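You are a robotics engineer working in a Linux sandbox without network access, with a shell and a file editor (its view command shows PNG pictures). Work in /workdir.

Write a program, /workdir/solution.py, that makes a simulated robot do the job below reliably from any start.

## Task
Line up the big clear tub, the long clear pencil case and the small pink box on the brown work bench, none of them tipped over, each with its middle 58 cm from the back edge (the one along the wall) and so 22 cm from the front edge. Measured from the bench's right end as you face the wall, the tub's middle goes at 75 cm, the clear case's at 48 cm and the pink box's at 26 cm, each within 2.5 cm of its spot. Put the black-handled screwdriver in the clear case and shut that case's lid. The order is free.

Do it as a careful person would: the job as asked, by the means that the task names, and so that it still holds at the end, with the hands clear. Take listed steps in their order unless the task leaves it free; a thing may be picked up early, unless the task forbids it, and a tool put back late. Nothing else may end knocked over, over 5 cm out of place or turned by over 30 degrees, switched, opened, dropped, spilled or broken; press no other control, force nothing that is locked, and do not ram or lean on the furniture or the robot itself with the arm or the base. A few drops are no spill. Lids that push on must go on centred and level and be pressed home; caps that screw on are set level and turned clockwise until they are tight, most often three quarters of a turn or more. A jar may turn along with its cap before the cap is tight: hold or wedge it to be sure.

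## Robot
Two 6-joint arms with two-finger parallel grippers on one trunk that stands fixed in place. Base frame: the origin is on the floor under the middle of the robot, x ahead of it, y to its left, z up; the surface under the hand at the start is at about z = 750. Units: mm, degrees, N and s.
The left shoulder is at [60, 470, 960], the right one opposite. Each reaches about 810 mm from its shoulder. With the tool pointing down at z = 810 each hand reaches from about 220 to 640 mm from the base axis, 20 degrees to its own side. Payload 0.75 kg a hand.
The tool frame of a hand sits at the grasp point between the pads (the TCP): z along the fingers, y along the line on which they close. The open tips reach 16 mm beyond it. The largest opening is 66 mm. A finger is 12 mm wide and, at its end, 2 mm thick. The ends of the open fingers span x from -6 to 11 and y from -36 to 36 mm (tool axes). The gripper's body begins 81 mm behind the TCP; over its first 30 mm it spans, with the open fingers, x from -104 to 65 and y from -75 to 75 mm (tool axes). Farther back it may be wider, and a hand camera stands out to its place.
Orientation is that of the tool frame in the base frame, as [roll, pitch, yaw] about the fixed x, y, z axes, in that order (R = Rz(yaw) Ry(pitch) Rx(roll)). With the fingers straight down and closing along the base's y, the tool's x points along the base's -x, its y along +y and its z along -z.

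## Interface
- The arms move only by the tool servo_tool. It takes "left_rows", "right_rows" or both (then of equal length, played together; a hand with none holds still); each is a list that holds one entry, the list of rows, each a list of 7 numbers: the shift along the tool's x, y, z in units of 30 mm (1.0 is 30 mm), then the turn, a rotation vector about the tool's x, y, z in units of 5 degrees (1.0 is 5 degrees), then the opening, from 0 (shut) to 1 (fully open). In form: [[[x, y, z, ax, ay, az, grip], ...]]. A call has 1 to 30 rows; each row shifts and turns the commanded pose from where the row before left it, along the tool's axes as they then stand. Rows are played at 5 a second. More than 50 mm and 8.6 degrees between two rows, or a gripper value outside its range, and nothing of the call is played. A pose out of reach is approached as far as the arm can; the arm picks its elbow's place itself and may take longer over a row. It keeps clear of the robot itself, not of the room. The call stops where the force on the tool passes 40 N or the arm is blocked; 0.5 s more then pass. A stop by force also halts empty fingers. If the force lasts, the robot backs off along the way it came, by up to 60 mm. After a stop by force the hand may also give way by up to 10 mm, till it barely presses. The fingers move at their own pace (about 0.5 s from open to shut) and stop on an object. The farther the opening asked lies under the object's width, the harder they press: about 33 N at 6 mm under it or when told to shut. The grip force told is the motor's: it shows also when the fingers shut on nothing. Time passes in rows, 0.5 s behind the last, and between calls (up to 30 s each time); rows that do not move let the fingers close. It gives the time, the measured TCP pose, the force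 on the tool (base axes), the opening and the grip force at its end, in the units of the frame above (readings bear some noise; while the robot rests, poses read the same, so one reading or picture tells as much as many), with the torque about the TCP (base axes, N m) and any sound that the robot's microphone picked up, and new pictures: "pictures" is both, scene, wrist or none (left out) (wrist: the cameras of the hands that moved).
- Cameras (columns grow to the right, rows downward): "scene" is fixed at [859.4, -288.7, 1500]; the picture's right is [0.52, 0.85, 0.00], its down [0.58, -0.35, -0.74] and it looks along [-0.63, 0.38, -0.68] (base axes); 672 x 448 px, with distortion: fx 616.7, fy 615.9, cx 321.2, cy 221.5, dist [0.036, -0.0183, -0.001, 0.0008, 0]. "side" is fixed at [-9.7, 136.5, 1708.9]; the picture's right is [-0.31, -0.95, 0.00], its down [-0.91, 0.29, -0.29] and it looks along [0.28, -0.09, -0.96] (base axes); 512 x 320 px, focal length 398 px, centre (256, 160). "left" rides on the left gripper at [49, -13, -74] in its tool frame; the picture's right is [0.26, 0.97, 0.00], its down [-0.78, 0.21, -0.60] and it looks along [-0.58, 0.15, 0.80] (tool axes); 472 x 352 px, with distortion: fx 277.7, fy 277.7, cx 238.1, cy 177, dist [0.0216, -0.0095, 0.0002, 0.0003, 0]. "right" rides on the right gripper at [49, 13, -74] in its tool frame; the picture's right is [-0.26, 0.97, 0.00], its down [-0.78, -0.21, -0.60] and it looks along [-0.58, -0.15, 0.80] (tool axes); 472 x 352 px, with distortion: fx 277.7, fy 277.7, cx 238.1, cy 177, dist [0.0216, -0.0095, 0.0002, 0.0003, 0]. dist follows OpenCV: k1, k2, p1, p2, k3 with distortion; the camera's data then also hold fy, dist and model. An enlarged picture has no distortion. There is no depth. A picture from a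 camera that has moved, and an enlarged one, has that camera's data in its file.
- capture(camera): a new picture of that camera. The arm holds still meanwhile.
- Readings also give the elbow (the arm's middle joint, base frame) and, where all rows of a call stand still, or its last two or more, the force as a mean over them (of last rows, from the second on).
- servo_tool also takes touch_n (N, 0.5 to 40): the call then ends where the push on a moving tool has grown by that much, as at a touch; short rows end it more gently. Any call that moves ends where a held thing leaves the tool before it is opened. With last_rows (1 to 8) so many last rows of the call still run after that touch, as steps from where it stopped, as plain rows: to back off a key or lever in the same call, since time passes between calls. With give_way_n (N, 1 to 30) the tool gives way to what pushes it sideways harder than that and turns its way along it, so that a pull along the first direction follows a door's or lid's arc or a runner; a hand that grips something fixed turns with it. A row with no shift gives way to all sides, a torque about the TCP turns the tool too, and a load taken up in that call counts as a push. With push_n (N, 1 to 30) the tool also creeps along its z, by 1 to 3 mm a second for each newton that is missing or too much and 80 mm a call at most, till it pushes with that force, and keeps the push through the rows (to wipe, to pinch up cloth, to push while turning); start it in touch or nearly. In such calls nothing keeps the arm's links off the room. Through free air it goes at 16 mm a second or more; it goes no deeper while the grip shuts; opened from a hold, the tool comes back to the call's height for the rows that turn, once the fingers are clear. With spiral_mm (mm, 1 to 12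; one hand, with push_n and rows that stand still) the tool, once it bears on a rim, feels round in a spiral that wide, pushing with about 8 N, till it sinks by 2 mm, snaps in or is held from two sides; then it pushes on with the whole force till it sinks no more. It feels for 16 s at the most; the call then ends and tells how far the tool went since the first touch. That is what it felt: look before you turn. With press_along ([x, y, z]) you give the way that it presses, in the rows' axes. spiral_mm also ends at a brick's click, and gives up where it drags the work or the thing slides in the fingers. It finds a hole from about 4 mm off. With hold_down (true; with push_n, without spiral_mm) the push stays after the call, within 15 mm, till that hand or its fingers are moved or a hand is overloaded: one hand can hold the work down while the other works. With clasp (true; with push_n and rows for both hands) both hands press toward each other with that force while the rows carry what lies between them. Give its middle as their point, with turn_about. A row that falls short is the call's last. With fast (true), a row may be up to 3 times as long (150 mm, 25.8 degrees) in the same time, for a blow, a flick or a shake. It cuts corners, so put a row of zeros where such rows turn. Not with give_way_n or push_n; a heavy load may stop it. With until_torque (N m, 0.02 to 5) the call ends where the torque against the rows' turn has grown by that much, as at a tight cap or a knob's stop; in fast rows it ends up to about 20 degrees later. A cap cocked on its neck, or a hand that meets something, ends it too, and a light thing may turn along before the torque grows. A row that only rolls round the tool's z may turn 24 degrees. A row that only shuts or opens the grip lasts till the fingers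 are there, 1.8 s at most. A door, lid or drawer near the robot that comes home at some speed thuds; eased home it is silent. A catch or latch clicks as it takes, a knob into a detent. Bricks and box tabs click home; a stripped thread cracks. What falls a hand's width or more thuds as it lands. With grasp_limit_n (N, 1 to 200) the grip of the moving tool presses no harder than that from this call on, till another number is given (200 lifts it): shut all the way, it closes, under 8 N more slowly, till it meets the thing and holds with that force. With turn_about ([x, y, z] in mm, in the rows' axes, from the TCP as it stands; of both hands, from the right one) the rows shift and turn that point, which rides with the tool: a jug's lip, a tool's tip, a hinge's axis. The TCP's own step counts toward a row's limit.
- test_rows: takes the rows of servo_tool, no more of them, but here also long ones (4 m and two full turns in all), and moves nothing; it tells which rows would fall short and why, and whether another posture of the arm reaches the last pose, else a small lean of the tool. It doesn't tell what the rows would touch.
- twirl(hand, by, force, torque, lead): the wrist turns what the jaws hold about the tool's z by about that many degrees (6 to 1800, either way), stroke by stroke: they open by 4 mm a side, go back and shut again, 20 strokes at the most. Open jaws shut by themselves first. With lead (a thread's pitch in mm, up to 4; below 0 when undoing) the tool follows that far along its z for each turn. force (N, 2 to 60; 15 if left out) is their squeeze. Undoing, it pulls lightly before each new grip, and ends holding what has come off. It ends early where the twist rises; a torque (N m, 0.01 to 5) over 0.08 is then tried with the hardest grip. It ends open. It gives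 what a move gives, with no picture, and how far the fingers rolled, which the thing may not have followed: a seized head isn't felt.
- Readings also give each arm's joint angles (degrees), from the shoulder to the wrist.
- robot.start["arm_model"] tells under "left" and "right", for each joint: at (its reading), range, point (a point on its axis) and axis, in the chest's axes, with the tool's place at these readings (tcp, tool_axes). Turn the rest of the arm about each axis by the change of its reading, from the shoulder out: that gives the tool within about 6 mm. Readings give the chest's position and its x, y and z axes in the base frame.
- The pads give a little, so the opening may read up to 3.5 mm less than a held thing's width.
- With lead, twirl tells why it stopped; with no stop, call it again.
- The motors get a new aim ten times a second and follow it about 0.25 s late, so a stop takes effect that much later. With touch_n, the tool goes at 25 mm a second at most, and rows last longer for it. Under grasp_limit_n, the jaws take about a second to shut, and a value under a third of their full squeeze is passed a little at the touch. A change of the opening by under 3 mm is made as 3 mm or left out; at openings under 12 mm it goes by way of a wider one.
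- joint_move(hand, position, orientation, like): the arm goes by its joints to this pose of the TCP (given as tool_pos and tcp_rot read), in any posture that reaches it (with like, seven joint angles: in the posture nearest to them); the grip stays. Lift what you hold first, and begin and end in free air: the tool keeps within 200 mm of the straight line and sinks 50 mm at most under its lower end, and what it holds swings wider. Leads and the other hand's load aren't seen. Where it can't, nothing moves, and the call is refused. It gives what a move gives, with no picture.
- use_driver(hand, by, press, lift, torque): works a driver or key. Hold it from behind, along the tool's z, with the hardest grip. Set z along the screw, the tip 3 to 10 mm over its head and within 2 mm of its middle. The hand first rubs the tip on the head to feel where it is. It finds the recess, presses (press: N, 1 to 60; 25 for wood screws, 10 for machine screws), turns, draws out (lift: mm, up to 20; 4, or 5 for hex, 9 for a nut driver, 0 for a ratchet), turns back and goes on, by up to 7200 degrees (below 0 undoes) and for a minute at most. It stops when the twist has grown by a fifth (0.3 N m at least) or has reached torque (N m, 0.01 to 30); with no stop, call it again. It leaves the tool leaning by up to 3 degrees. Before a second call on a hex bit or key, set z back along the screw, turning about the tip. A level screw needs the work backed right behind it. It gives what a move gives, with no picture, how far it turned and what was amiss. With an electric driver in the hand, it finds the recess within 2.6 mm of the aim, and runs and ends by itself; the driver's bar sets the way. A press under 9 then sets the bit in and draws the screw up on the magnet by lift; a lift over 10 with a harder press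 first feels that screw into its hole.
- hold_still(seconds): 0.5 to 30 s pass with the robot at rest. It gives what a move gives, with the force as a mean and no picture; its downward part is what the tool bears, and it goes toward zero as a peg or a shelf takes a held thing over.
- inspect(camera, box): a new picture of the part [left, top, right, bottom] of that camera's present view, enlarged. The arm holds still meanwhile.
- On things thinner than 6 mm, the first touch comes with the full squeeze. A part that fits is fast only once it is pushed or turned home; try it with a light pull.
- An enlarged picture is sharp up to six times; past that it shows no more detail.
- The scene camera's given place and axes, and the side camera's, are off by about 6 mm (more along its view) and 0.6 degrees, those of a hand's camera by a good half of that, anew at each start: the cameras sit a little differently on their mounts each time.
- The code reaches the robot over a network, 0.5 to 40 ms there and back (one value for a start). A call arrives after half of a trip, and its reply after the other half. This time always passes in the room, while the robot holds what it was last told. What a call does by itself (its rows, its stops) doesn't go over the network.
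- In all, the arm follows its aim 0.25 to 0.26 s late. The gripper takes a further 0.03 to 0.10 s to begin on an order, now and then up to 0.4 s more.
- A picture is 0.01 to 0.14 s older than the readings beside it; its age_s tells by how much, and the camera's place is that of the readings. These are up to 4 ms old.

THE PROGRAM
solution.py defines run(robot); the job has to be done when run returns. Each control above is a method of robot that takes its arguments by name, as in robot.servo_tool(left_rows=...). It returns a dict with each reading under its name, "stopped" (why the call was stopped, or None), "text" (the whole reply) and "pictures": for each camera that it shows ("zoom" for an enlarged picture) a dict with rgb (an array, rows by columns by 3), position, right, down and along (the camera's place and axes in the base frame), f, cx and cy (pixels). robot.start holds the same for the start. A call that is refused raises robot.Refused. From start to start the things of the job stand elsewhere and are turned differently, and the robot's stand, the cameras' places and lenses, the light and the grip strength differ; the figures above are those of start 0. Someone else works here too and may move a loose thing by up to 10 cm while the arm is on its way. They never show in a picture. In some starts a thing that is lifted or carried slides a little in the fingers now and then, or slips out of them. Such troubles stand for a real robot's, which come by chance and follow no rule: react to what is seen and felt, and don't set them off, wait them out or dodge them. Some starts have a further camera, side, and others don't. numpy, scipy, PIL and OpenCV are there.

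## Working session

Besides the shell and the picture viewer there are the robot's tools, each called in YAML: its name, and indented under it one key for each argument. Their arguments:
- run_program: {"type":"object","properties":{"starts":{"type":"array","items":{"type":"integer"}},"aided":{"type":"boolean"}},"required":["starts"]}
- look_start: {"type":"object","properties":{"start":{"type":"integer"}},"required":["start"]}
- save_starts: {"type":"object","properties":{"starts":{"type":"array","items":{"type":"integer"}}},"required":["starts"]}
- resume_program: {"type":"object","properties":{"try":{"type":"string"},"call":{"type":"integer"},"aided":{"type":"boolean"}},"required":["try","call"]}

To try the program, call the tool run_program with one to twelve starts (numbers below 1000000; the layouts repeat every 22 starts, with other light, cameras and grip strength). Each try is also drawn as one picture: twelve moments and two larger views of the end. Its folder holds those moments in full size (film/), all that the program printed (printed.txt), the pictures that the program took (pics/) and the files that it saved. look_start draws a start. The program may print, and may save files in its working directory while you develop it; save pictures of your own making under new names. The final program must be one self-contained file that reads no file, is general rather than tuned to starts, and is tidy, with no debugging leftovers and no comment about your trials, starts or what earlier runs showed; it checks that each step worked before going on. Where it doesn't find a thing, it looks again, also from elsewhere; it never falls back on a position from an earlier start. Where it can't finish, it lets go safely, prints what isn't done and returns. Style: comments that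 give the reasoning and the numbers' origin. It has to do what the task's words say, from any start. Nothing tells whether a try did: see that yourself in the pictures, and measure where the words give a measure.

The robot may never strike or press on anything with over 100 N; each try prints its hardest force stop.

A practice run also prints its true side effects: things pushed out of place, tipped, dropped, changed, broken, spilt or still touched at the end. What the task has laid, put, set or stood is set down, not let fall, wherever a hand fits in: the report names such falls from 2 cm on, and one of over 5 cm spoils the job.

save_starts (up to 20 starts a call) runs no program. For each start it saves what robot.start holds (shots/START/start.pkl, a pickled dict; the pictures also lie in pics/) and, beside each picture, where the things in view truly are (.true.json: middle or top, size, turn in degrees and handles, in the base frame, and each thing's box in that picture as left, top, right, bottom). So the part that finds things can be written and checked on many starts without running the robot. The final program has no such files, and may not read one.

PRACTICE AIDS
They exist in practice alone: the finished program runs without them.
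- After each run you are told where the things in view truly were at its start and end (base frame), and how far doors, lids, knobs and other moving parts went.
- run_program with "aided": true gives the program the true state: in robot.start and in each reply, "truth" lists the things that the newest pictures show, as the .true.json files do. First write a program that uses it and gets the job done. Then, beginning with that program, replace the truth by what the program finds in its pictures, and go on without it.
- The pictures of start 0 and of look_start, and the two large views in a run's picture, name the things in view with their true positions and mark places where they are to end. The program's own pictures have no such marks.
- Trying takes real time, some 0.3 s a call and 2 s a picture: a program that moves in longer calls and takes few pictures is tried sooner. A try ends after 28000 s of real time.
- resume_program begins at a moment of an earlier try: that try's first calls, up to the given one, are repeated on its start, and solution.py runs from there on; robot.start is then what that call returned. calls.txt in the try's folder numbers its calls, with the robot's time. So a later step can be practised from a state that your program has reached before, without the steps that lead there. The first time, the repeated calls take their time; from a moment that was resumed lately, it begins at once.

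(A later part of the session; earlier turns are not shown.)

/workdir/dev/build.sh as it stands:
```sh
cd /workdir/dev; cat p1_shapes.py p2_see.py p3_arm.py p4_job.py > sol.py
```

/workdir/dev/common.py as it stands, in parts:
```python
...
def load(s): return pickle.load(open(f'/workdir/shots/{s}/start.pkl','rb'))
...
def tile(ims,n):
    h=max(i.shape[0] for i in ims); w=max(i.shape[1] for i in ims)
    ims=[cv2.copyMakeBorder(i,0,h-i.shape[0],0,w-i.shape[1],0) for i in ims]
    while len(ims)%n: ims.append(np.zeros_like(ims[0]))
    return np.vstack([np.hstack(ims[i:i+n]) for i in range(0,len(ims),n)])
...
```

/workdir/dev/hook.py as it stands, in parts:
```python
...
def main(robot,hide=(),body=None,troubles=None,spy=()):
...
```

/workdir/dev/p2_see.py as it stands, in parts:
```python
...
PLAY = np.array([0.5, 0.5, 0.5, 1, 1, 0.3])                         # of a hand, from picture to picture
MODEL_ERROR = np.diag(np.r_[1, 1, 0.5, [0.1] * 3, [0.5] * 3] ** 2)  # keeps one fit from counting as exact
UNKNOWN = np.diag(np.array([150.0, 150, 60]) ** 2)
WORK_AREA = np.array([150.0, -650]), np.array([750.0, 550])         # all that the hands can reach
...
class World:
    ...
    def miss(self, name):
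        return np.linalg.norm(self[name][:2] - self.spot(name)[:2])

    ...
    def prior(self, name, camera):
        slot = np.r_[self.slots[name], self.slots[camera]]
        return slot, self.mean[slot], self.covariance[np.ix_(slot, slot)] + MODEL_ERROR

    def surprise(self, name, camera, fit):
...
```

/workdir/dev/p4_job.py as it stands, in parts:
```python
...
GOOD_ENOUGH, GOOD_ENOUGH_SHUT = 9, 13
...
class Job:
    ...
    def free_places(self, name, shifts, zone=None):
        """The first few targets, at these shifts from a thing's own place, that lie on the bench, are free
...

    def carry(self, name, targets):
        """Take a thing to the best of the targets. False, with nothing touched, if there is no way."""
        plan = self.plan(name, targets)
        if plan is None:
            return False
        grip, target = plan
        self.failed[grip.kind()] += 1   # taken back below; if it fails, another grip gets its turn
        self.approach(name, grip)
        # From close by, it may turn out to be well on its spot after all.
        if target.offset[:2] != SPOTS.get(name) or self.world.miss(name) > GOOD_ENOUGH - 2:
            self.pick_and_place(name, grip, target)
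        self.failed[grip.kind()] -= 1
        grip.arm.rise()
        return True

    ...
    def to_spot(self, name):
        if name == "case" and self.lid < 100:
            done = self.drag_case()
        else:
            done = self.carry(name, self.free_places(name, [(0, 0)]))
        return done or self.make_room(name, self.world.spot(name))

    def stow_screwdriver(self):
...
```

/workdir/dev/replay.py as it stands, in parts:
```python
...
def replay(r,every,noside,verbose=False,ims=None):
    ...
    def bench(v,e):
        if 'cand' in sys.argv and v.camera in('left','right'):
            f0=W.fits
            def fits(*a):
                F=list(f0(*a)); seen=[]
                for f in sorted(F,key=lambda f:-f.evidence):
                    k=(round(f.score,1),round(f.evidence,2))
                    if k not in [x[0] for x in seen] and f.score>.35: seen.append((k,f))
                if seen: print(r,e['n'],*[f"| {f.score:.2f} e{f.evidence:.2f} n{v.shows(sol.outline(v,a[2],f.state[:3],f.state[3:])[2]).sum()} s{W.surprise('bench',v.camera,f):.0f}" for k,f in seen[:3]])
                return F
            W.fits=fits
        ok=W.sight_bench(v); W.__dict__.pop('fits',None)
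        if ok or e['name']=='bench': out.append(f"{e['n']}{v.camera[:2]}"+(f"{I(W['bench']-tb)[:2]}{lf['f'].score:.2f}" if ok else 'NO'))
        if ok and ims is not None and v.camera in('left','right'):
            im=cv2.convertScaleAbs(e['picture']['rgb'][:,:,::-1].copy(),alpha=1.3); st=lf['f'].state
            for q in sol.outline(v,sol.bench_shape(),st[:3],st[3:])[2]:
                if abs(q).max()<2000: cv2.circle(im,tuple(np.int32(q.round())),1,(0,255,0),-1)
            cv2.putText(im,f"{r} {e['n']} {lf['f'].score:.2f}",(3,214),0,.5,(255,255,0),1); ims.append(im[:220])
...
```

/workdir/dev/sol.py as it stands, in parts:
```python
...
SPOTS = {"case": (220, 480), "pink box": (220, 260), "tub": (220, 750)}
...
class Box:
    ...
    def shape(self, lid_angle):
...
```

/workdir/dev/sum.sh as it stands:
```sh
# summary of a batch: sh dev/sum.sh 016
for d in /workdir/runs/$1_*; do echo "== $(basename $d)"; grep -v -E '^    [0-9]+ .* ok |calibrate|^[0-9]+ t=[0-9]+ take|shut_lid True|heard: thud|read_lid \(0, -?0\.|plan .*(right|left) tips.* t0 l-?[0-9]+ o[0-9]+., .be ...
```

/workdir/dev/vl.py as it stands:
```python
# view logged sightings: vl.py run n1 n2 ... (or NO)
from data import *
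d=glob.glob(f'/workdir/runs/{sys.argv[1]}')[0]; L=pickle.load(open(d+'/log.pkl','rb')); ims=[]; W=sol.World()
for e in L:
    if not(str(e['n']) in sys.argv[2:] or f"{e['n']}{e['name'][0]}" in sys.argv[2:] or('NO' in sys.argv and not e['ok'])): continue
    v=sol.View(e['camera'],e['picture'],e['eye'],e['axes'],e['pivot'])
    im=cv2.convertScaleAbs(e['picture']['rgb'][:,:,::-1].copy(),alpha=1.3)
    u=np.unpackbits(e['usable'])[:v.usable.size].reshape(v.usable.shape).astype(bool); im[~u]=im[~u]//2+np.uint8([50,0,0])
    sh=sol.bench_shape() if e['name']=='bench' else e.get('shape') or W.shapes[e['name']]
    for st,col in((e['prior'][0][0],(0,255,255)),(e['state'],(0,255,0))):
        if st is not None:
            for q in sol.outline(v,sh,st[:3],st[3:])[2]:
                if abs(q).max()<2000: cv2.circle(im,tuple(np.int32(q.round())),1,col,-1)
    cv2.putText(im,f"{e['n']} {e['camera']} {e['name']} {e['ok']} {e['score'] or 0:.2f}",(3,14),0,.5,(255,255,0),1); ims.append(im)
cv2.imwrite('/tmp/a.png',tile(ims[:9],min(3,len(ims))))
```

```bash
cd /workdir/dev; python - <<'E'
def edit(p,*pairs):
    s=open(p).read()
    for a,b in pairs:
        assert s.count(a)==1,(a,s.count(a)); s=s.replace(a,b)
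    open(p,'w').write(s)
edit('p2_see.py',
('''MODEL_ERROR = np.diag(np.r_[1, 1, 0.5, [0.1] * 3, [0.5] * 3] ** 2)  # keeps one fit from counting as exact
''','''# These keep one fit from counting as exact: a millimetre in the place and at the outline's far end.
MODEL_ERROR = np.diag(np.r_[1, 1, 0.6, [0.1] * 3, [0.5] * 3] ** 2)
BENCH_MODEL_ERROR = np.diag(np.r_[1, 1, 0.08, [0.1] * 3, [0.5] * 3] ** 2)
'''),
('''        return slot, self.mean[slot], self.covariance[np.ix_(slot, slot)] + MODEL_ERROR
''','''        model_error = BENCH_MODEL_ERROR if name == "bench" else MODEL_ERROR
        return slot, self.mean[slot], self.covariance[np.ix_(slot, slot)] + model_error
'''))
edit('p4_job.py',
('''    def carry(self, name, targets):''','''    def carry(self, name, targets, to_spot=False):'''),
('''        # From close by, it may turn out to be well on its spot after all.
        if target.offset[:2] != SPOTS.get(name) or self.world.miss(name) > GOOD_ENOUGH - 2:
''','''        if not (to_spot and self.world.miss(name) < GOOD_ENOUGH - 2):   # from close by it may be there after all
'''),
('''        else:
            done = self.carry(name, self.free_places(name, [(0, 0)]))
''','''        else:   # laying the screwdriver in and shutting the lid each draw the case some 2 mm forward
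            done = self.carry(name, self.free_places(name, [(4 if name == "case" else 0, 0)]), to_spot=True)
'''))
E
sh build.sh; R=$(ls ../runs | grep -E '^(020|022|024)_' | tr '\n' ' '); nproc; (python replay.py q $R > /tmp/r1.txt &  python replay.py q 'BENCH_MODEL_ERROR[2,2]=.25' $R > /tmp/r2.txt; wait); cat /tmp/r1.txt /tmp/r2.txt
```

```text
2
bench y rel [-5, -4, 10, -1, 2, -1, -1, 0, -1, -2, 1, 1, 1, -1, 2, 1, 0] x [2, -2, 7, 0, 1, 2, 0, 3, -1, 2, -1, 1, 4, 0, 3, 6, 3]
rms [3.  3.5] mean [1.8 0.1] max [ 8.2 11.8]
bench y rel [-4, -4, 11, -1, 2, -1, -1, 0, -2, -2, 1, 0, 1, -1, 2, 0, 0] x [3, -1, 4, 1, 5, 3, 1, 5, -1, 3, -1, 1, 4, 0, 4, 8, 3]
rms [3.4 3.6] mean [2.3 0.1] max [ 9.9 12.2]
```

```bash
cd /workdir/dev; sed -i "s/{I(W\['bench'\]-tb)\[:2\]}/{np.round(W['bench']-tb,1).tolist()}/" replay.py; python replay.py v 024_start40 020_start19; python vl.py 024_start40 23b 24b 26b 84b 98b 249b 298b 20b 16b
```

```text
13ri[0.7,-18.0,-0.3]0.73 16ri[-4.2,-10.8,-0.3]0.69 20ri[-3.5,-6.9,0.6]0.60 23sc[-4.3,-6.5,0.1]0.82 24si[-5.0,-8.0,0.1]0.73 26le[-5.2,-7.9,0.2]0.58 29le[-4.8,-8.0,0.2]0.58 33ri[-4.7,-6.6,0.2]0.60 35ri[-5.4,-6.5,0.2]0.57 84le[-5.2,-6.6,0.1]0.77 87le[-4.3,-6.2,0.1]0.78 98le[-4.3,-6.3,0.1]0.72 101le[-4.4,-6.3,0.1]0.72 104le[-4.3,-6.3,0.1]0.71 249ri[-2.4,-3.7,0.3]0.64 252ri[-2.2,-2.9,0.3]0.62 298le[-1.7,-3.3,0.3]0.60 301le[-1.6,-3.3,0.3]0.47
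024_start40 bench [-1, -3, 0] rel last {'case': [7, 0], 'pink': [5, -1], 'tub': [5, 3]} max {'case': [12, 5], 'pink': [5, 3], 'tub': [6, 7]}
13ri[5.9,-22.2,1.5]0.68 16ri[-0.3,-16.2,0.6]0.74 20ri[-1.4,-11.0,0.9]0.72 23sc[-0.2,-12.3,1.1]0.77 24si[-0.3,-11.0,0.6]0.73 26le[0.4,-9.8,0.5]0.68 29le[0.7,-9.8,0.5]0.65 120leNO 151ri[-0.3,-13.9,0.3]0.70 154ri[-0.3,-14.0,0.4]0.68 157ri[-0.4,-14.0,0.4]0.67 307le[-2.1,-13.7,0.4]0.64 336sc[-2.4,-13.1,0.4]0.74 337si[-0.9,-12.4,0.5]0.74
020_start19 bench [0, -12, 1] rel last {'case': [8, 11], 'pink': [5, 9], 'tub': [7, 12]} max {'case': [12, 19], 'pink': [10, 16], 'tub': [10, 14]}
bench y rel [1, 10] x [6, 7]
rms [6.3 7.5] mean [6.2 5.6] max [ 8.2 11.8]
```

View /tmp/a.png

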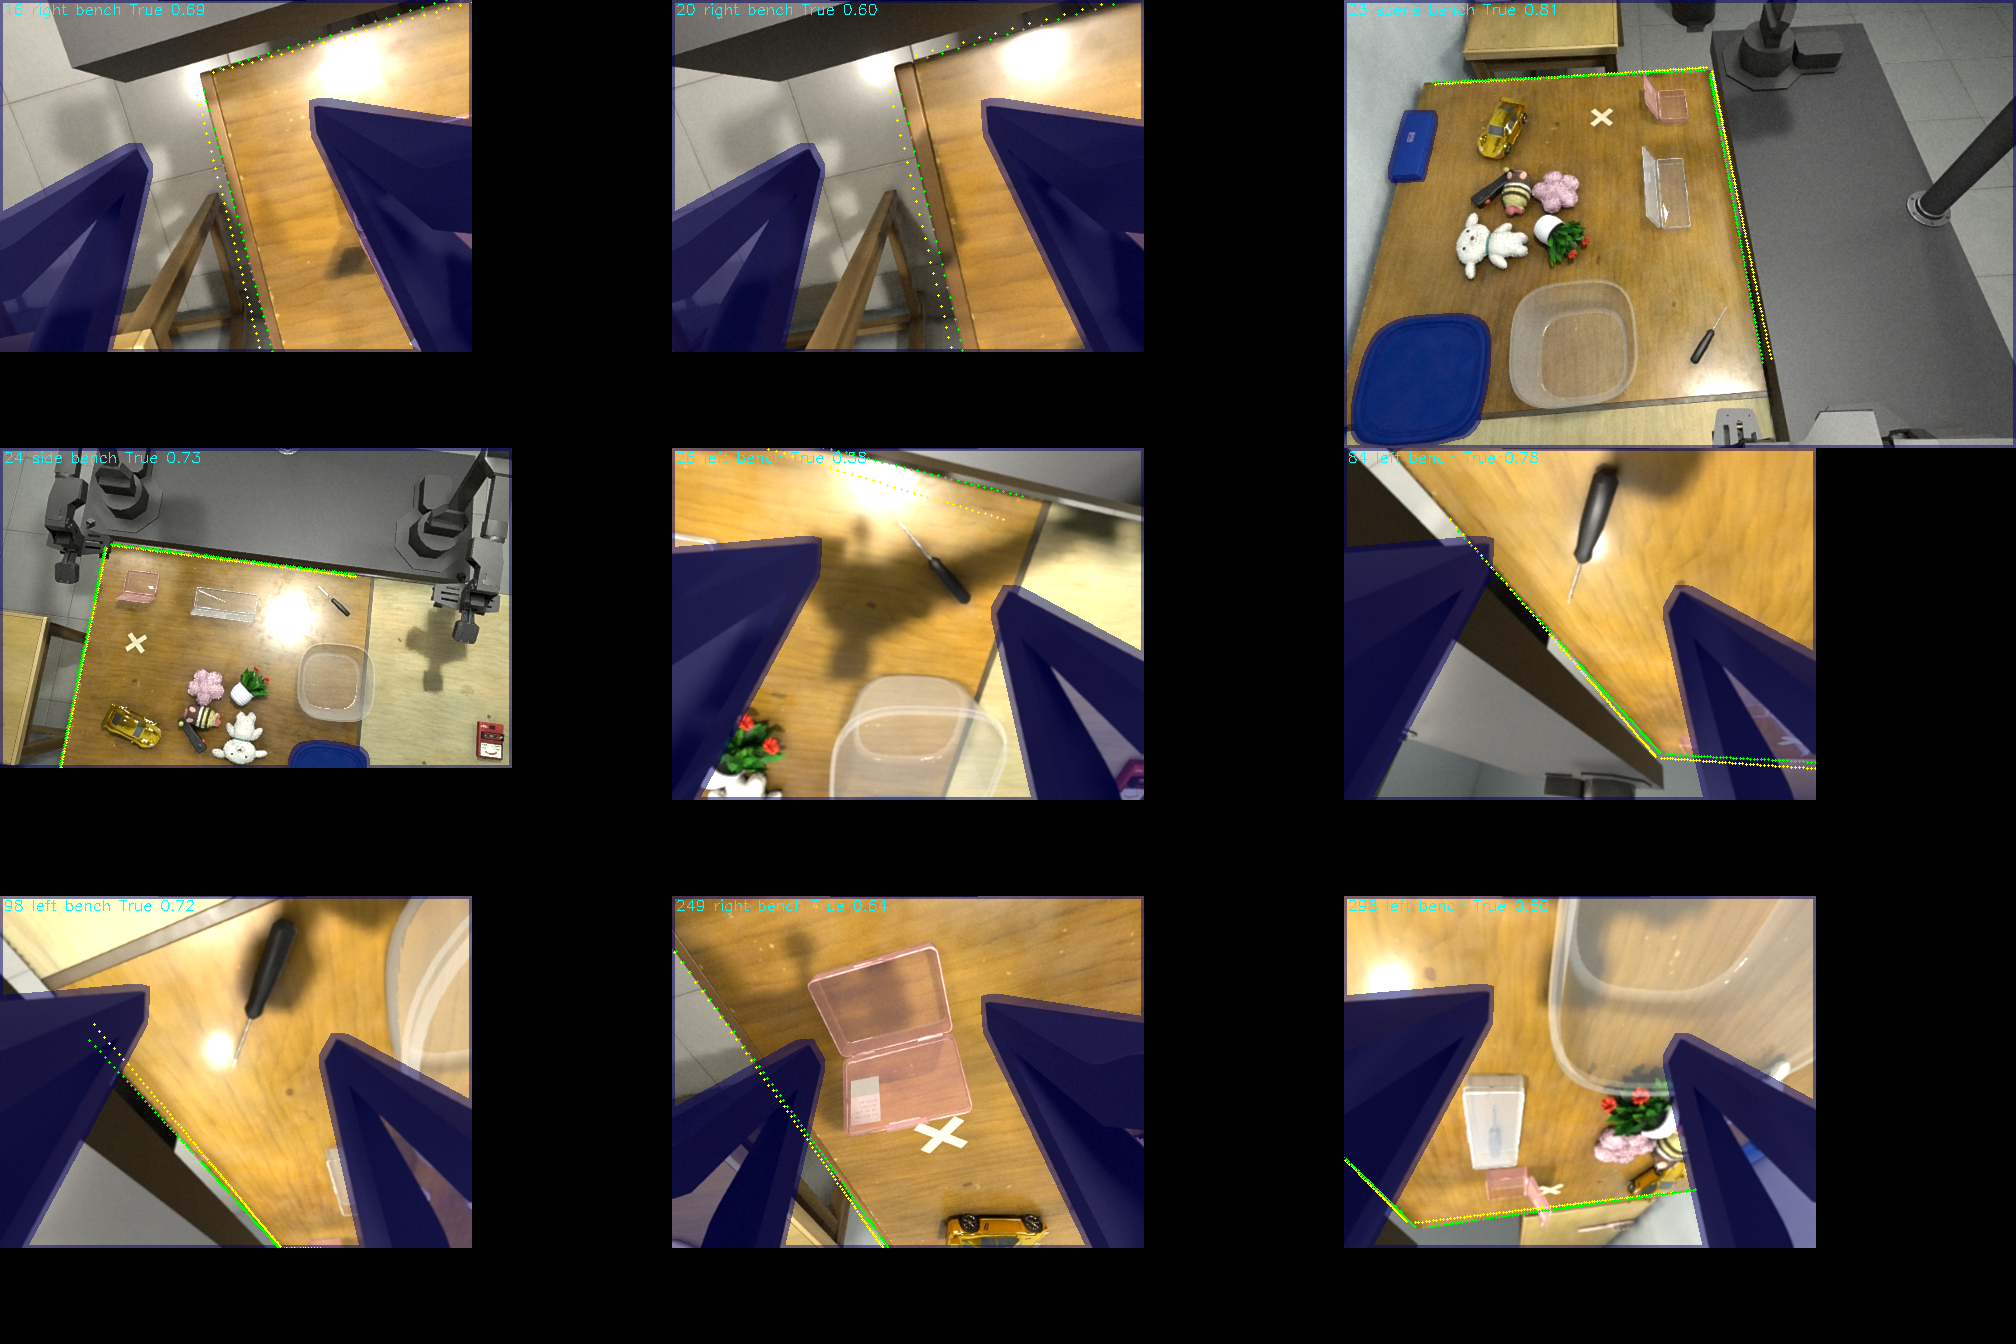

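save_starts:
  starts: [101,205,317,433,541,659,777,883,991,1234,2345,5678,10007,23456,54321,99999,123457,345679,765431,999983]

```text
shots/101: start.pkl, pics/000_scene.true.json, pics/000_right.true.json, pics/000_left.true.json, pics/000_side.true.json
shots/205: start.pkl, pics/000_scene.true.json, pics/000_right.true.json, pics/000_left.true.json, pics/000_side.true.json
shots/317: start.pkl, pics/000_scene.true.json, pics/000_right.true.json, pics/000_left.true.json, pics/000_side.true.json
shots/433: start.pkl, pics/000_scene.true.json, pics/000_right.true.json, pics/000_left.true.json, pics/000_side.true.json
shots/541: start.pkl, pics/000_scene.true.json, pics/000_right.true.json, pics/000_left.true.json, pics/000_side.true.json
shots/659: start.pkl, pics/000_scene.true.json, pics/000_right.true.json, pics/000_left.true.json, pics/000_side.true.json
shots/777: start.pkl, pics/000_scene.true.json, pics/000_right.true.json, pics/000_left.true.json, pics/000_side.true.json
shots/883: start.pkl, pics/000_scene.true.json, pics/000_right.true.json, pics/000_left.true.json, pics/000_side.true.json
shots/991: start.pkl, pics/000_scene.true.json, pics/000_right.true.json, pics/000_left.true.json, pics/000_side.true.json
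shots/1234: start.pkl, pics/000_scene.true.json, pics/000_right.true.json, pics/000_left.true.json, pics/000_side.true.json
shots/2345: start.pkl, pics/000_scene.true.json, pics/000_right.true.json, pics/000_left.true.json, pics/000_side.true.json
shots/5678: start.pkl, pics/000_scene.true.json, pics/000_right.true.json, pics/000_left.true.json, pics/000_side.true.json
shots/10007: start.pkl, pics/000_scene.true.json, pics/000_right.true.json, pics/000_left.true.json, pics/000_side.true.json
shots/23456: start.pkl, pics/000_scene.true.json, pics/000_right.true.json, pics/000_left.true.json, pics/000_side.true.json
shots/54321: start.pkl, pics/000_scene.true.json, pics/000_right.true.json, pics/000_left.true.json, pics/000_side.true.json
shots/99999: start.pkl, pics/000_scene.true.json, pics/000_right.true.json, pics/000_left.true.json, pics/000_side.true.json
shots/123457: start.pkl, pics/000_scene.true.json, pics/000_right.true.json, pics/000_left.true.json, pics/000_side.true.json
shots/345679: start.pkl, pics/000_scene.true.json, pics/000_right.true.json, pics/000_left.true.json, pics/000_side.true.json
shots/765431: start.pkl, pics/000_scene.true.json, pics/000_right.true.json, pics/000_left.true.json, pics/000_side.true.json
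shots/999983: start.pkl, pics/000_scene.true.json, pics/000_right.true.json, pics/000_left.true.json, pics/000_side.true.json
```

```bash
cd /workdir/dev; python - <<'E'
from data import *
for s in [101, 205, 317, 433, 541, 659, 777, 883, 991, 1234, 2345, 5678, 10007, 23456, 54321, 99999, 123457, 345679, 765431, 999983]:
    st=load(s); P=st['pictures']; print(s,s%22,list(P),np.round(P['scene']['position']).astype(int).tolist(),P['scene']['rgb'].shape,P['left']['rgb'].shape,round(P['left']['f']),[int(P[c]['rgb'].mean()) for c in P])
E
cat > ../solution.py <<'E'
import sys; sys.path.insert(0,'/workdir/dev')
import hook
def run(robot): hook.main(robot,troubles=8,hide=('side',),spy=('drag_case',))
E
```

```text
101 13 ['scene', 'right', 'left', 'side'] [852, 459, 1391] (448, 672, 3) (352, 472, 3) 278 [82, 70, 71, 90]
205 7 ['scene', 'right', 'left', 'side'] [616, -1225, 1900] (448, 672, 3) (352, 472, 3) 278 [82, 77, 79, 84]
317 9 ['scene', 'right', 'left', 'side'] [846, -444, 1507] (448, 672, 3) (352, 472, 3) 278 [86, 80, 71, 102]
433 15 ['scene', 'right', 'left', 'side'] [798, -187, 1614] (448, 672, 3) (352, 472, 3) 278 [82, 68, 89, 92]
541 13 ['scene', 'right', 'left', 'side'] [818, -11, 1620] (448, 672, 3) (352, 472, 3) 278 [88, 77, 60, 93]
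659 21 ['scene', 'right', 'left', 'side'] [540, 649, 1424] (448, 672, 3) (352, 472, 3) 278 [63, 66, 66, 91]
777 7 ['scene', 'right', 'left', 'side'] [783, -433, 1512] (448, 672, 3) (352, 472, 3) 278 [78, 85, 65, 101]
883 3 ['scene', 'right', 'left', 'side'] [474, -614, 1389] (448, 672, 3) (352, 472, 3) 278 [78, 64, 80, 100]
991 1 ['scene', 'right', 'left', 'side'] [776, -382, 1601] (448, 672, 3) (352, 472, 3) 278 [83, 67, 67, 86]
1234 2 ['scene', 'right', 'left', 'side'] [773, -261, 1540] (448, 672, 3) (352, 472, 3) 278 [93, 81, 91, 107]
2345 13 ['scene', 'right', 'left', 'side'] [534, 694, 1874] (448, 672, 3) (352, 472, 3) 278 [72, 61, 72, 104]
5678 2 ['scene', 'right', 'left', 'side'] [775, -249, 1543] (448, 672, 3) (352, 472, 3) 278 [83, 78, 72, 91]
10007 19 ['scene', 'right', 'left', 'side'] [671, -306, 1582] (448, 672, 3) (352, 472, 3) 278 [110, 75, 91, 113]
23456 4 ['scene', 'right', 'left', 'side'] [688, -615, 1482] (448, 672, 3) (352, 472, 3) 278 [79, 75, 75, 96]
54321 3 ['scene', 'right', 'left', 'side'] [-255, 508, 1318] (448, 672, 3) (352, 472, 3) 278 [74, 75, 75, 68]
99999 9 ['scene', 'right', 'left', 'side'] [619, 648, 1895] (448, 672, 3) (352, 472, 3) 278 [103, 109, 96, 132]
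123457 15 ['scene', 'right', 'left', 'side'] [858, 400, 1454] (448, 672, 3) (352, 472, 3) 278 [78, 68, 74, 88]
345679 15 ['scene', 'right', 'left', 'side'] [851, 372, 1481] (448, 672, 3) (352, 472, 3) 278 [71, 82, 74, 85]
765431 7 ['scene', 'right', 'left', 'side'] [884, 406, 1510] (448, 672, 3) (352, 472, 3) 278 [73, 77, 79, 91]
999983 17 ['scene', 'right', 'left', 'side'] [50, -354, 1603] (448, 672, 3) (352, 472, 3) 278 [81, 85, 74, 90]
```

run_program:
  starts: [205,54321,999983,99999,2345,659]
  aided: true

```text
start 205: the program ran to its end; ended at 296 s after 259 calls; force stops 0; side effects: none; picture: runs/026_start205/film.png
truly, at the start (base frame, mm): clear pencil case middle [328.0, -19.0, 760.0], turned -90.0 degrees; work bench top [630.0, 210.0, 750.0], turned -90.0 degrees; screwdriver middle [292.0, 285.0, 758.0], turned 68.0 degrees; clear pencil case top [328.0, -19.0, 752.0], turned -90.0 degrees; clear pencil case lid middle [380.0, -19.0, 799.0], turned to 115.0 degrees (shut 0.0, open 115.0); storage tub middle [557.0, 340.0, 802.0], turned -1.0 degrees; pink box middle [335.0, -313.0, 761.0], turned -90.0 degrees; pink box lid middle [393.0, -313.0, 805.0], turned to 115.0 degrees (shut 0.0, open 115.0); artificial plant middle [633.0, 84.0, 781.0], turned -129.0 degrees
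truly, at the end (base frame, mm): clear pencil case middle [450.0, 43.0, 760.0], turned -89.0 degrees; work bench top [630.0, 210.0, 750.0], turned -90.0 degrees; screwdriver middle [454.0, 36.0, 760.0], turned 91.0 degrees; clear pencil case top [451.0, 43.0, 752.0], turned -89.0 degrees; clear pencil case lid middle [448.0, 42.0, 776.0], turned to -0.0 degrees (shut 0.0, open 115.0); storage tub middle [447.0, 300.0, 802.0], turned 1.0 degrees; pink box middle [450.0, -184.0, 761.0], turned -90.0 degrees; pink box lid middle [509.0, -184.0, 805.0], turned to 115.0 degrees (shut 0.0, open 115.0)
truly, parts that move: clear pencil case lid turns from 0 (shut) to 115 (open) degrees: 115 at the start, -0 to 115 on the way, -0 at the end; pink box lid turns from 0 (shut) to 115 (open) degrees: 115 at the start, 115 to 115 on the way, 115 at the end; rear wheels turns from 0 (shut) to 360 (open) degrees: 0 at the start, 0 to 0 on the way, 0 at the end; drive stick turns from 0 (shut) to 25 (open) degrees: -0 at the start, -0 to -0 on the way, -0 at the end; front wheels turns from 0 (shut) to 360 (open) degrees: 0 at the start, 0 to 0 on the way, 0 at the end

start 54321: the program ran to its end; ended at 329 s after 229 calls; force stops 0; side effects: none; picture: runs/026_start54321/film.png
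truly, at the start (base frame, mm): clear pencil case middle [307.0, 47.0, 760.0], turned -90.0 degrees; work bench top [580.0, 160.0, 750.0], turned -90.0 degrees; screwdriver middle [239.0, 71.0, 758.0], turned -91.0 degrees; clear pencil case top [307.0, 47.0, 752.0], turned -90.0 degrees; clear pencil case lid middle [359.0, 47.0, 799.0], turned to 115.0 degrees (shut 0.0, open 115.0); storage tub middle [510.0, 291.0, 802.0], turned 4.0 degrees; pink box middle [288.0, -258.0, 761.0], turned -90.0 degrees; pink box lid middle [347.0, -258.0, 805.0], turned to 115.0 degrees (shut 0.0, open 115.0); plush flower middle [592.0, -99.0, 768.0]; artificial plant middle [583.0, 34.0, 781.0], turned -129.0 degrees
truly, at the end (base frame, mm): clear pencil case middle [401.0, -22.0, 760.0], turned -90.0 degrees; work bench top [580.0, 160.0, 750.0], turned -90.0 degrees; screwdriver middle [239.0, 71.0, 758.0], turned -91.0 degrees; clear pencil case top [402.0, -22.0, 752.0], turned -90.0 degrees; clear pencil case lid middle [454.0, -23.0, 799.0], turned to 115.0 degrees (shut 0.0, open 115.0); storage tub middle [388.0, 251.0, 802.0], turned 1.0 degrees; pink box middle [401.0, -238.0, 761.0], turned -90.0 degrees; pink box lid middle [459.0, -238.0, 805.0], turned to 115.0 degrees (shut 0.0, open 115.0)
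truly, parts that move: clear pencil case lid turns from 0 (shut) to 115 (open) degrees: 115 at the start, 115 to 115 on the way, 115 at the end; pink box lid turns from 0 (shut) to 115 (open) degrees: 115 at the start, 115 to 115 on the way, 115 at the end; rear wheels turns from 0 (shut) to 360 (open) degrees: 0 at the start, 0 to 0 on the way, 0 at the end; drive stick turns from 0 (shut) to 25 (open) degrees: -0 at the start, -0 to -0 on the way, -0 at the end; front wheels turns from 0 (shut) to 360 (open) degrees: 0 at the start, 0 to 0 on the way, 0 at the end; light button slides from 0 (shut) to 3 (open) mm: -0 at the start, -0 to -0 on the way, -0 at the end; blue pencil case lid turns from 0 (shut) to 115 (open) degrees: -0 at the start, -0 to -0 on the way, -0 at the end

start 999983: the program ran to its end; ended at 302 s after 265 calls; force stops 0; side effects: none; picture: runs/026_start999983/film.png
truly, at the start (base frame, mm): clear pencil case middle [307.0, -54.0, 760.0], turned -90.0 degrees; work bench top [580.0, 160.0, 750.0], turned -90.0 degrees; screwdriver middle [344.0, 186.0, 758.0], turned 116.0 degrees; clear pencil case top [308.0, -54.0, 752.0], turned -90.0 degrees; clear pencil case lid middle [360.0, -54.0, 799.0], turned to 115.0 degrees (shut 0.0, open 115.0); storage tub middle [539.0, 320.0, 802.0], turned 2.0 degrees; pink box middle [291.0, -280.0, 761.0], turned -90.0 degrees; pink box lid middle [350.0, -280.0, 805.0], turned to 115.0 degrees (shut 0.0, open 115.0); plush flower middle [592.0, -99.0, 768.0]; artificial plant middle [583.0, 34.0, 781.0], turned -129.0 degrees; striped plush pig middle [684.0, -101.0, 776.0]; drive stick middle [712.0, -154.0, 787.0], turned to -0.0 degrees (shut 0.0, open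 25.0)
truly, at the end (base frame, mm): clear pencil case middle [399.0, -18.0, 760.0], turned -91.0 degrees; work bench top [580.0, 160.0, 750.0], turned -90.0 degrees; screwdriver middle [403.0, -23.0, 760.0], turned 90.0 degrees; clear pencil case top [400.0, -18.0, 752.0], turned -91.0 degrees; clear pencil case lid middle [397.0, -18.0, 776.0], turned to -0.0 degrees (shut 0.0, open 115.0); storage tub middle [396.0, 249.0, 802.0], turned 3.0 degrees; pink box middle [403.0, -240.0, 761.0], turned -90.0 degrees; pink box lid middle [461.0, -240.0, 805.0], turned to 115.0 degrees (shut 0.0, open 115.0)
truly, parts that move: clear pencil case lid turns from 0 (shut) to 115 (open) degrees: 115 at the start, -0 to 115 on the way, -0 at the end; pink box lid turns from 0 (shut) to 115 (open) degrees: 115 at the start, 115 to 115 on the way, 115 at the end; drive stick turns from 0 (shut) to 25 (open) degrees: -0 at the start, -0 to -0 on the way, -0 at the end; rear wheels turns from 0 (shut) to 360 (open) degrees: 0 at the start, 0 to 0 on the way, 0 at the end; front wheels turns from 0 (shut) to 360 (open) degrees: 0 at the start, 0 to 0 on the way, 0 at the end

start 99999: the program ran to its end; ended at 314 s after 264 calls; force stops 0; side effects: none; picture: runs/026_start99999/film.png
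truly, at the start (base frame, mm): clear pencil case middle [285.0, -55.0, 760.0], turned -90.0 degrees; work bench top [580.0, 110.0, 750.0], turned -90.0 degrees; screwdriver middle [310.0, 183.0, 758.0], turned -35.0 degrees; clear pencil case top [286.0, -55.0, 752.0], turned -90.0 degrees; clear pencil case lid middle [338.0, -55.0, 799.0], turned to 115.0 degrees (shut 0.0, open 115.0); storage tub middle [535.0, 250.0, 802.0], turned 84.0 degrees; pink box middle [276.0, -391.0, 761.0], turned -90.0 degrees; pink box lid middle [335.0, -391.0, 805.0], turned to 115.0 degrees (shut 0.0, open 115.0); plush flower middle [592.0, -149.0, 768.0]; artificial plant middle [583.0, -16.0, 781.0], turned -129.0 degrees; striped plush pig middle [684.0, -151.0, 776.0]; drive stick middle [712.0, -204.0, 787.0], turned to -0.0 degrees (shut 0.0, open 25.0); remote control middle [740.0, -171.0, 761.0], turned -136.0 degrees; light button middle [754.0, -132.0, 764.0], slid to -0.0 (shut 0.0, open 3.0); plush puppy middle [740.0, -19.0, 768.0]; radio car middle [739.0, -347.0, 777.0], turned 72.0 degrees
truly, at the end (base frame, mm): clear pencil case middle [392.0, -72.0, 760.0], turned -91.0 degrees; work bench top [580.0, 110.0, 750.0], turned -90.0 degrees; screwdriver middle [397.0, -68.0, 760.0], turned -91.0 degrees; clear pencil case top [393.0, -72.0, 752.0], turned -91.0 degrees; clear pencil case lid middle [390.0, -72.0, 776.0], turned to -0.0 degrees (shut 0.0, open 115.0); storage tub middle [390.0, 200.0, 802.0], turned 92.0 degrees; pink box middle [398.0, -287.0, 761.0], turned -90.0 degrees; pink box lid middle [456.0, -287.0, 805.0], turned to 115.0 degrees (shut 0.0, open 115.0)
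truly, parts that move: clear pencil case lid turns from 0 (shut) to 115 (open) degrees: 115 at the start, -0 to 115 on the way, -0 at the end; pink box lid turns from 0 (shut) to 115 (open) degrees: 115 at the start, 114.8 to 115 on the way, 115 at the end; drive stick turns from 0 (shut) to 25 (open) degrees: -0 at the start, -0 to -0 on the way, -0 at the end; light button slides from 0 (shut) to 3 (open) mm: -0 at the start, -0 to -0 on the way, -0 at the end; rear wheels turns from 0 (shut) to 360 (open) degrees: 0 at the start, 0 to 0 on the way, 0 at the end; front wheels turns from 0 (shut) to 360 (open) degrees: 0 at the start, 0 to 0 on the way, 0 at the end

start 2345: the program ran to its end; ended at 324 s after 284 calls; force stops 0; side effects: none; picture: runs/026_start2345/film.png
truly, at the start (base frame, mm): clear pencil case middle [249.0, -97.0, 760.0], turned -90.0 degrees; work bench top [580.0, 160.0, 750.0], turned -90.0 degrees; screwdriver middle [297.0, 180.0, 758.0], turned -68.0 degrees; clear pencil case top [250.0, -97.0, 752.0], turned -90.0 degrees; clear pencil case lid middle [302.0, -97.0, 799.0], turned to 115.0 degrees (shut 0.0, open 115.0); storage tub middle [503.0, 259.0, 802.0], turned 176.0 degrees; pink box middle [277.0, -372.0, 761.0], turned -90.0 degrees; pink box lid middle [336.0, -372.0, 805.0], turned to 115.0 degrees (shut 0.0, open 115.0); plush flower middle [592.0, -99.0, 768.0]; artificial plant middle [583.0, 34.0, 781.0], turned -129.0 degrees
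truly, at the end (base frame, mm): clear pencil case middle [406.0, -18.0, 760.0], turned -92.0 degrees; work bench top [580.0, 160.0, 750.0], turned -90.0 degrees; screwdriver middle [404.0, -27.0, 760.0], turned 87.0 degrees; clear pencil case top [407.0, -18.0, 752.0], turned -92.0 degrees; clear pencil case lid middle [404.0, -18.0, 776.0], turned to -0.0 degrees (shut 0.0, open 115.0); storage tub middle [395.0, 251.0, 802.0], turned -180.0 degrees; pink box middle [402.0, -236.0, 761.0], turned -90.0 degrees; pink box lid middle [460.0, -236.0, 805.0], turned to 115.0 degrees (shut 0.0, open 115.0)
truly, parts that move: clear pencil case lid turns from 0 (shut) to 115 (open) degrees: 115 at the start, -0 to 115 on the way, -0 at the end; pink box lid turns from 0 (shut) to 115 (open) degrees: 115 at the start, 115 to 115 on the way, 115 at the end; rear wheels turns from 0 (shut) to 360 (open) degrees: 0 at the start, 0 to 0 on the way, 0 at the end; drive stick turns from 0 (shut) to 25 (open) degrees: -0 at the start, -0 to -0 on the way, -0 at the end; front wheels turns from 0 (shut) to 360 (open) degrees: 0 at the start, 0 to 0 on the way, 0 at the end; light button slides from 0 (shut) to 3 (open) mm: -0 at the start, -0 to -0 on the way, -0 at the end

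start 659: the program ran to its end; ended at 319 s after 278 calls; force stops 0; side effects: none; picture: runs/026_start659/film.png
truly, at the start (base frame, mm): clear pencil case middle [324.0, -114.0, 760.0], turned -90.0 degrees; work bench top [630.0, 110.0, 750.0], turned -90.0 degrees; screwdriver middle [330.0, 210.0, 758.0], turned 4.0 degrees; clear pencil case top [325.0, -114.0, 752.0], turned -90.0 degrees; clear pencil case lid middle [377.0, -114.0, 799.0], turned to 115.0 degrees (shut 0.0, open 115.0); storage tub middle [570.0, 210.0, 802.0], turned -90.0 degrees; pink box middle [329.0, -371.0, 761.0], turned -90.0 degrees; pink box lid middle [388.0, -371.0, 805.0], turned to 115.0 degrees (shut 0.0, open 115.0); plush flower middle [642.0, -149.0, 768.0]; artificial plant middle [633.0, -16.0, 781.0], turned -129.0 degrees; striped plush pig middle [734.0, -151.0, 776.0]; drive stick middle [762.0, -204.0, 787.0], turned to -0.0 degrees (shut 0.0, open 25.0)
truly, at the end (base frame, mm): clear pencil case middle [449.0, -77.0, 760.0], turned -92.0 degrees; work bench top [630.0, 110.0, 750.0], turned -90.0 degrees; screwdriver middle [453.0, -79.0, 760.0], turned -92.0 degrees; clear pencil case top [450.0, -77.0, 752.0], turned -92.0 degrees; clear pencil case lid middle [447.0, -77.0, 776.0], turned to -0.0 degrees (shut 0.0, open 115.0); storage tub middle [443.0, 199.0, 802.0], turned -89.0 degrees; pink box middle [450.0, -291.0, 761.0], turned -89.0 degrees; pink box lid middle [508.0, -290.0, 805.0], turned to 115.0 degrees (shut 0.0, open 115.0)
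truly, parts that move: clear pencil case lid turns from 0 (shut) to 115 (open) degrees: 115 at the start, -0 to 115 on the way, -0 at the end; pink box lid turns from 0 (shut) to 115 (open) degrees: 115 at the start, 114.9 to 115 on the way, 115 at the end; drive stick turns from 0 (shut) to 25 (open) degrees: -0 at the start, -0 to -0 on the way, -0 at the end; rear wheels turns from 0 (shut) to 360 (open) degrees: 0 at the start, 0 to 0 on the way, 0 at the end; front wheels turns from 0 (shut) to 360 (open) degrees: 0 at the start, 0 to 0 on the way, 0 at the end; light button slides from 0 (shut) to 3 (open) mm: -0 at the start, -0 to -0 on the way, -0 at the end
```

```bash
cd /workdir; sh dev/sum.sh 025 26 | grep -v "^real"
```

```text
== 025_*grep: /workdir/runs/025_*/out.txt: No such file or directory
```

```bash
cd /workdir; sh dev/sum.sh 026 30 | grep -v "^real"; grep -E "screwd|bench" runs/026_start54321/out.txt | cut -c1-100 | head -50
```

```text
== 026_start205
    23 scene pink b NO 0.14 e0.14 d[-335 313 0]  8s
42 plan case left tips[0 96 6] h0 t0 l0 o36 bench [224 480 0] 1s
82 plan screwdriver left tips[-20 0 1] h180 t10 l0 o44 case [1 0 90] 1s
Done.
END {case: [0 13] pink: [0 6] tub: [-3 0]} sd [4 -7 90] lid -0.0 115.0
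== 026_start2345
44 plan case right tips[0 -96 6] h0 t0 l0 o36 bench [224 480 0] 5s
81 plan screwdriver left tips[-20 0 0] h0 t0 l0 o44 case [1 0 -90] 1s
    90 left screwd NO 0.16 e0.16 d[64 -51 4]  
Trouble: the screwdriver is not where it was
    93 left screwd NO 0.13 e0.17 d[64 -51 4]  
106 plan screwdriver left tips[-20 0 6] h180 t20 l14 o32 case [1 0 90] 3s
Done.
END {case: [6 2] pink: [2 4] tub: [-5 1]} sd [-2 -9 89] lid -0.0 115.0
== 026_start54321
    23 scene screwd NO 0.00 e0.00 d[-239 -71 91]  
    25 left bench NO 0.40 e0.42 d[-4 0 1]  
44 plan case right tips[0 -96 6] h0 t0 l0 o36 bench [224 480 0] 3s
79 plan screwdriver None 0s
79 plan screwdriver None 0s
    90 right screwd NO 0.42 e0.43 d[521 -386 -27]  
    92 right screwd NO 0.29 e0.29 d[521 -386 -27]  
    94 right screwd NO 0.43 e0.43 d[521 -386 -27]  
98 plan screwdriver None 0s
98 plan screwdriver None 0s
    109 right screwd NO 0.34 e0.34 d[542 -384 -25]  
    111 right screwd NO 0.31 e0.31 d[542 -384 -25]  
    113 right screwd NO 0.45 e0.45 d[542 -384 -25]  
117 shut_lid False 
    128 right screwd NO 0.42 e0.43 d[519 -389 -25]  
    130 right screwd NO 0.24 e0.24 d[519 -389 -25]  
    132 right screwd NO 0.46 e0.46 d[519 -389 -25]  
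136 shut_lid False 
    147 right screwd NO 0.33 e0.33 d[520 -388 -26]  
    149 right screwd NO 0.23 e0.23 d[520 -388 -26]  
    151 right screwd NO 0.45 e0.45 d[520 -388 -26]  
    153 right screwd NO 0.52 e0.52 d[520 -388 -26]  
    156 left screwd NO 0.41 e0.41 d[520 -388 -26]  
Not done: the screwdriver is not in the case; the case is not shut
END {case: [1 -2] pink: [1 2] tub: [-12 1]} sd [-162 93 -91] lid 115.0 115.0
== 026_start659
44 plan case right tips[0 -96 6] h0 t0 l0 o36 bench [224 480 0] 4s
80 plan screwdriver left tips[-20 0 3] h0 t27 l0 o44 case [1 0 -90] 1s
Trouble: the pink box is not where it was
Done.
END {case: [-1 -7] pink: [0 -1] tub: [-7 -1]} sd [4 -2 -90] lid -0.0 115.0
== 026_start999983
42 plan screwdriver left tips[-20 0 1] h180 t10 l0 o44 case [1 0 90] 3s
104 plan case right tips[0 -96 6] h0 t0 l0 o36 bench [224 480 0] 1s
Done.
END {case: [-1 2] pink: [3 0] tub: [-4 -1]} sd [4 -5 91] lid -0.0 115.0
== 026_start99999
    22 scene case NO 0.55 e0.55 d[-285 55 0]  8s
    27 left bench NO 0.46 e0.44 d[0 -9 1]  
    34 right case NO 0.34 e0.42 d[-285 55 0]  6s
44 plan case right tips[0 -96 6] h0 t0 l0 o36 bench [224 480 0] 4s
81 plan screwdriver left tips[-20 0 1] h0 t10 l0 o44 case [1 10 -90] 1s
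    135 right screwd NO 0.45 e0.45 d[1 -2 1]  
Done.
END {case: [-8 -2] pink: [-2 3] tub: [-10 0]} sd [5 4 -90] lid -0.0 115.0
    13 right bench ok 0.59 e0.51 d[1, -4, 3]  
    16 right bench ok 0.54 e0.48 d[-2, -5, 3]  
    20 right bench ok 0.51 e0.46 d[-3, -3, 4]  
    23 scene bench ok 0.54 e0.54 d[-4, 1, 1]  
    23 scene screwd NO 0.00 e0.00 d[-239, -71, 91]  
    25 left bench NO 0.40 e0.42 d[-4, 0, 1]  
    28 left bench ok 0.58 e0.49 d[2, 0, 1]  
    32 right bench ok 0.59 e0.51 d[1, 3, 1]  
    34 right bench ok 0.67 e0.52 d[3, 1, 0]  
    42 right screwd ok 0.57 e0.57 d[518, -369, -26]  
    42 right bench ok 0.64 e0.62 d[3, 1, 1]  
44 t=60 plan ('case', ('right tips[0, -96, 6] h0 t0 l0 o36', 'bench', [224, 480, 0])) 3s
79 t=101 plan ('screwdriver', None) 0s
79 t=101 plan ('screwdriver', None) 0s
    83 right bench ok 0.61 e0.50 d[3, 1, 1]  
    90 right screwd NO 0.42 e0.43 d[521, -386, -27]  
    92 right screwd NO 0.29 e0.29 d[521, -386, -27]  
    94 right screwd NO 0.43 e0.43 d[521, -386, -27]  
    96 right screwd ok 0.60 e0.60 d[517, -359, -24]  
    96 right bench ok 0.60 e0.54 d[2, 1, 1]  
98 t=135 plan ('screwdriver', None) 0s
98 t=135 plan ('screwdriver', None) 0s
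    102 right bench ok 0.60 e0.50 d[2, 1, 1]  
    109 right screwd NO 0.34 e0.34 d[542, -384, -25]  
    111 right screwd NO 0.31 e0.31 d[542, -384, -25]  
    113 right screwd NO 0.45 e0.45 d[542, -384, -25]  
    115 right screwd ok 0.60 e0.60 d[516, -359, -24]  
    115 right bench ok 0.68 e0.57 d[1, 1, 1]  
    121 right bench ok 0.60 e0.49 d[1, 1, 1]  
    128 right screwd NO 0.42 e0.43 d[519, -389, -25]  
    130 right screwd NO 0.24 e0.24 d[519, -389, -25]  
    132 right screwd NO 0.46 e0.46 d[519, -389, -25]  
    134 right screwd ok 0.57 e0.57 d[517, -358, -25]  
    134 right bench ok 0.68 e0.57 d[1, 1, 1]  
    140 right bench ok 0.61 e0.50 d[1, 1, 1]  
    147 right screwd NO 0.33 e0.33 d[520, -388, -26]  
    149 right screwd NO 0.23 e0.23 d[520, -388, -26]  
    151 right screwd NO 0.45 e0.45 d[520, -388, -26]  
    153 right screwd NO 0.52 e0.52 d[520, -388, -26]  
    156 left screwd NO 0.41 e0.41 d[520, -388, -26]  
    158 left screwd ok 0.83 e0.83 d[14, -6, 3]  
162 t=256 plan ('pink box', ('right tips[0, 51, 6] h0 t0 l0 o36', 'bench', [220, 260, 0])) 1s
    165 right bench ok 0.64 e0.50 d[1, 1, 1]  
    195 right bench ok 0.60 e0.50 d[1, 1, 1]  
199 t=296 plan ('tub', ('left tips[-106, 0, 76] h270 t0 l11 o44', 'bench', [220, 750, 0])) 1s
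Not done: the screwdriver is not in the case; the case is not shut
```

```bash
cd /workdir/dev; python vl.py 026_start54321 42s 90s 94s 96s 153s 23s 156s 158s; cp /tmp/a.png /tmp/b.png; python vl.py 026_start99999 NO; python -c "
import cv2,numpy as np
from common import tile
a=cv2.imread('/tmp/b.png'); b=cv2.imread('/tmp/a.png'); im=tile([a,b],1)[:a.shape[0]+b.shape[0]]; cv2.imwrite('/tmp/a.png',cv2.resize(im,None,fx=.8,fy=.8,interpolation=cv2.INTER_AREA))"
```

```text
(no output)
```

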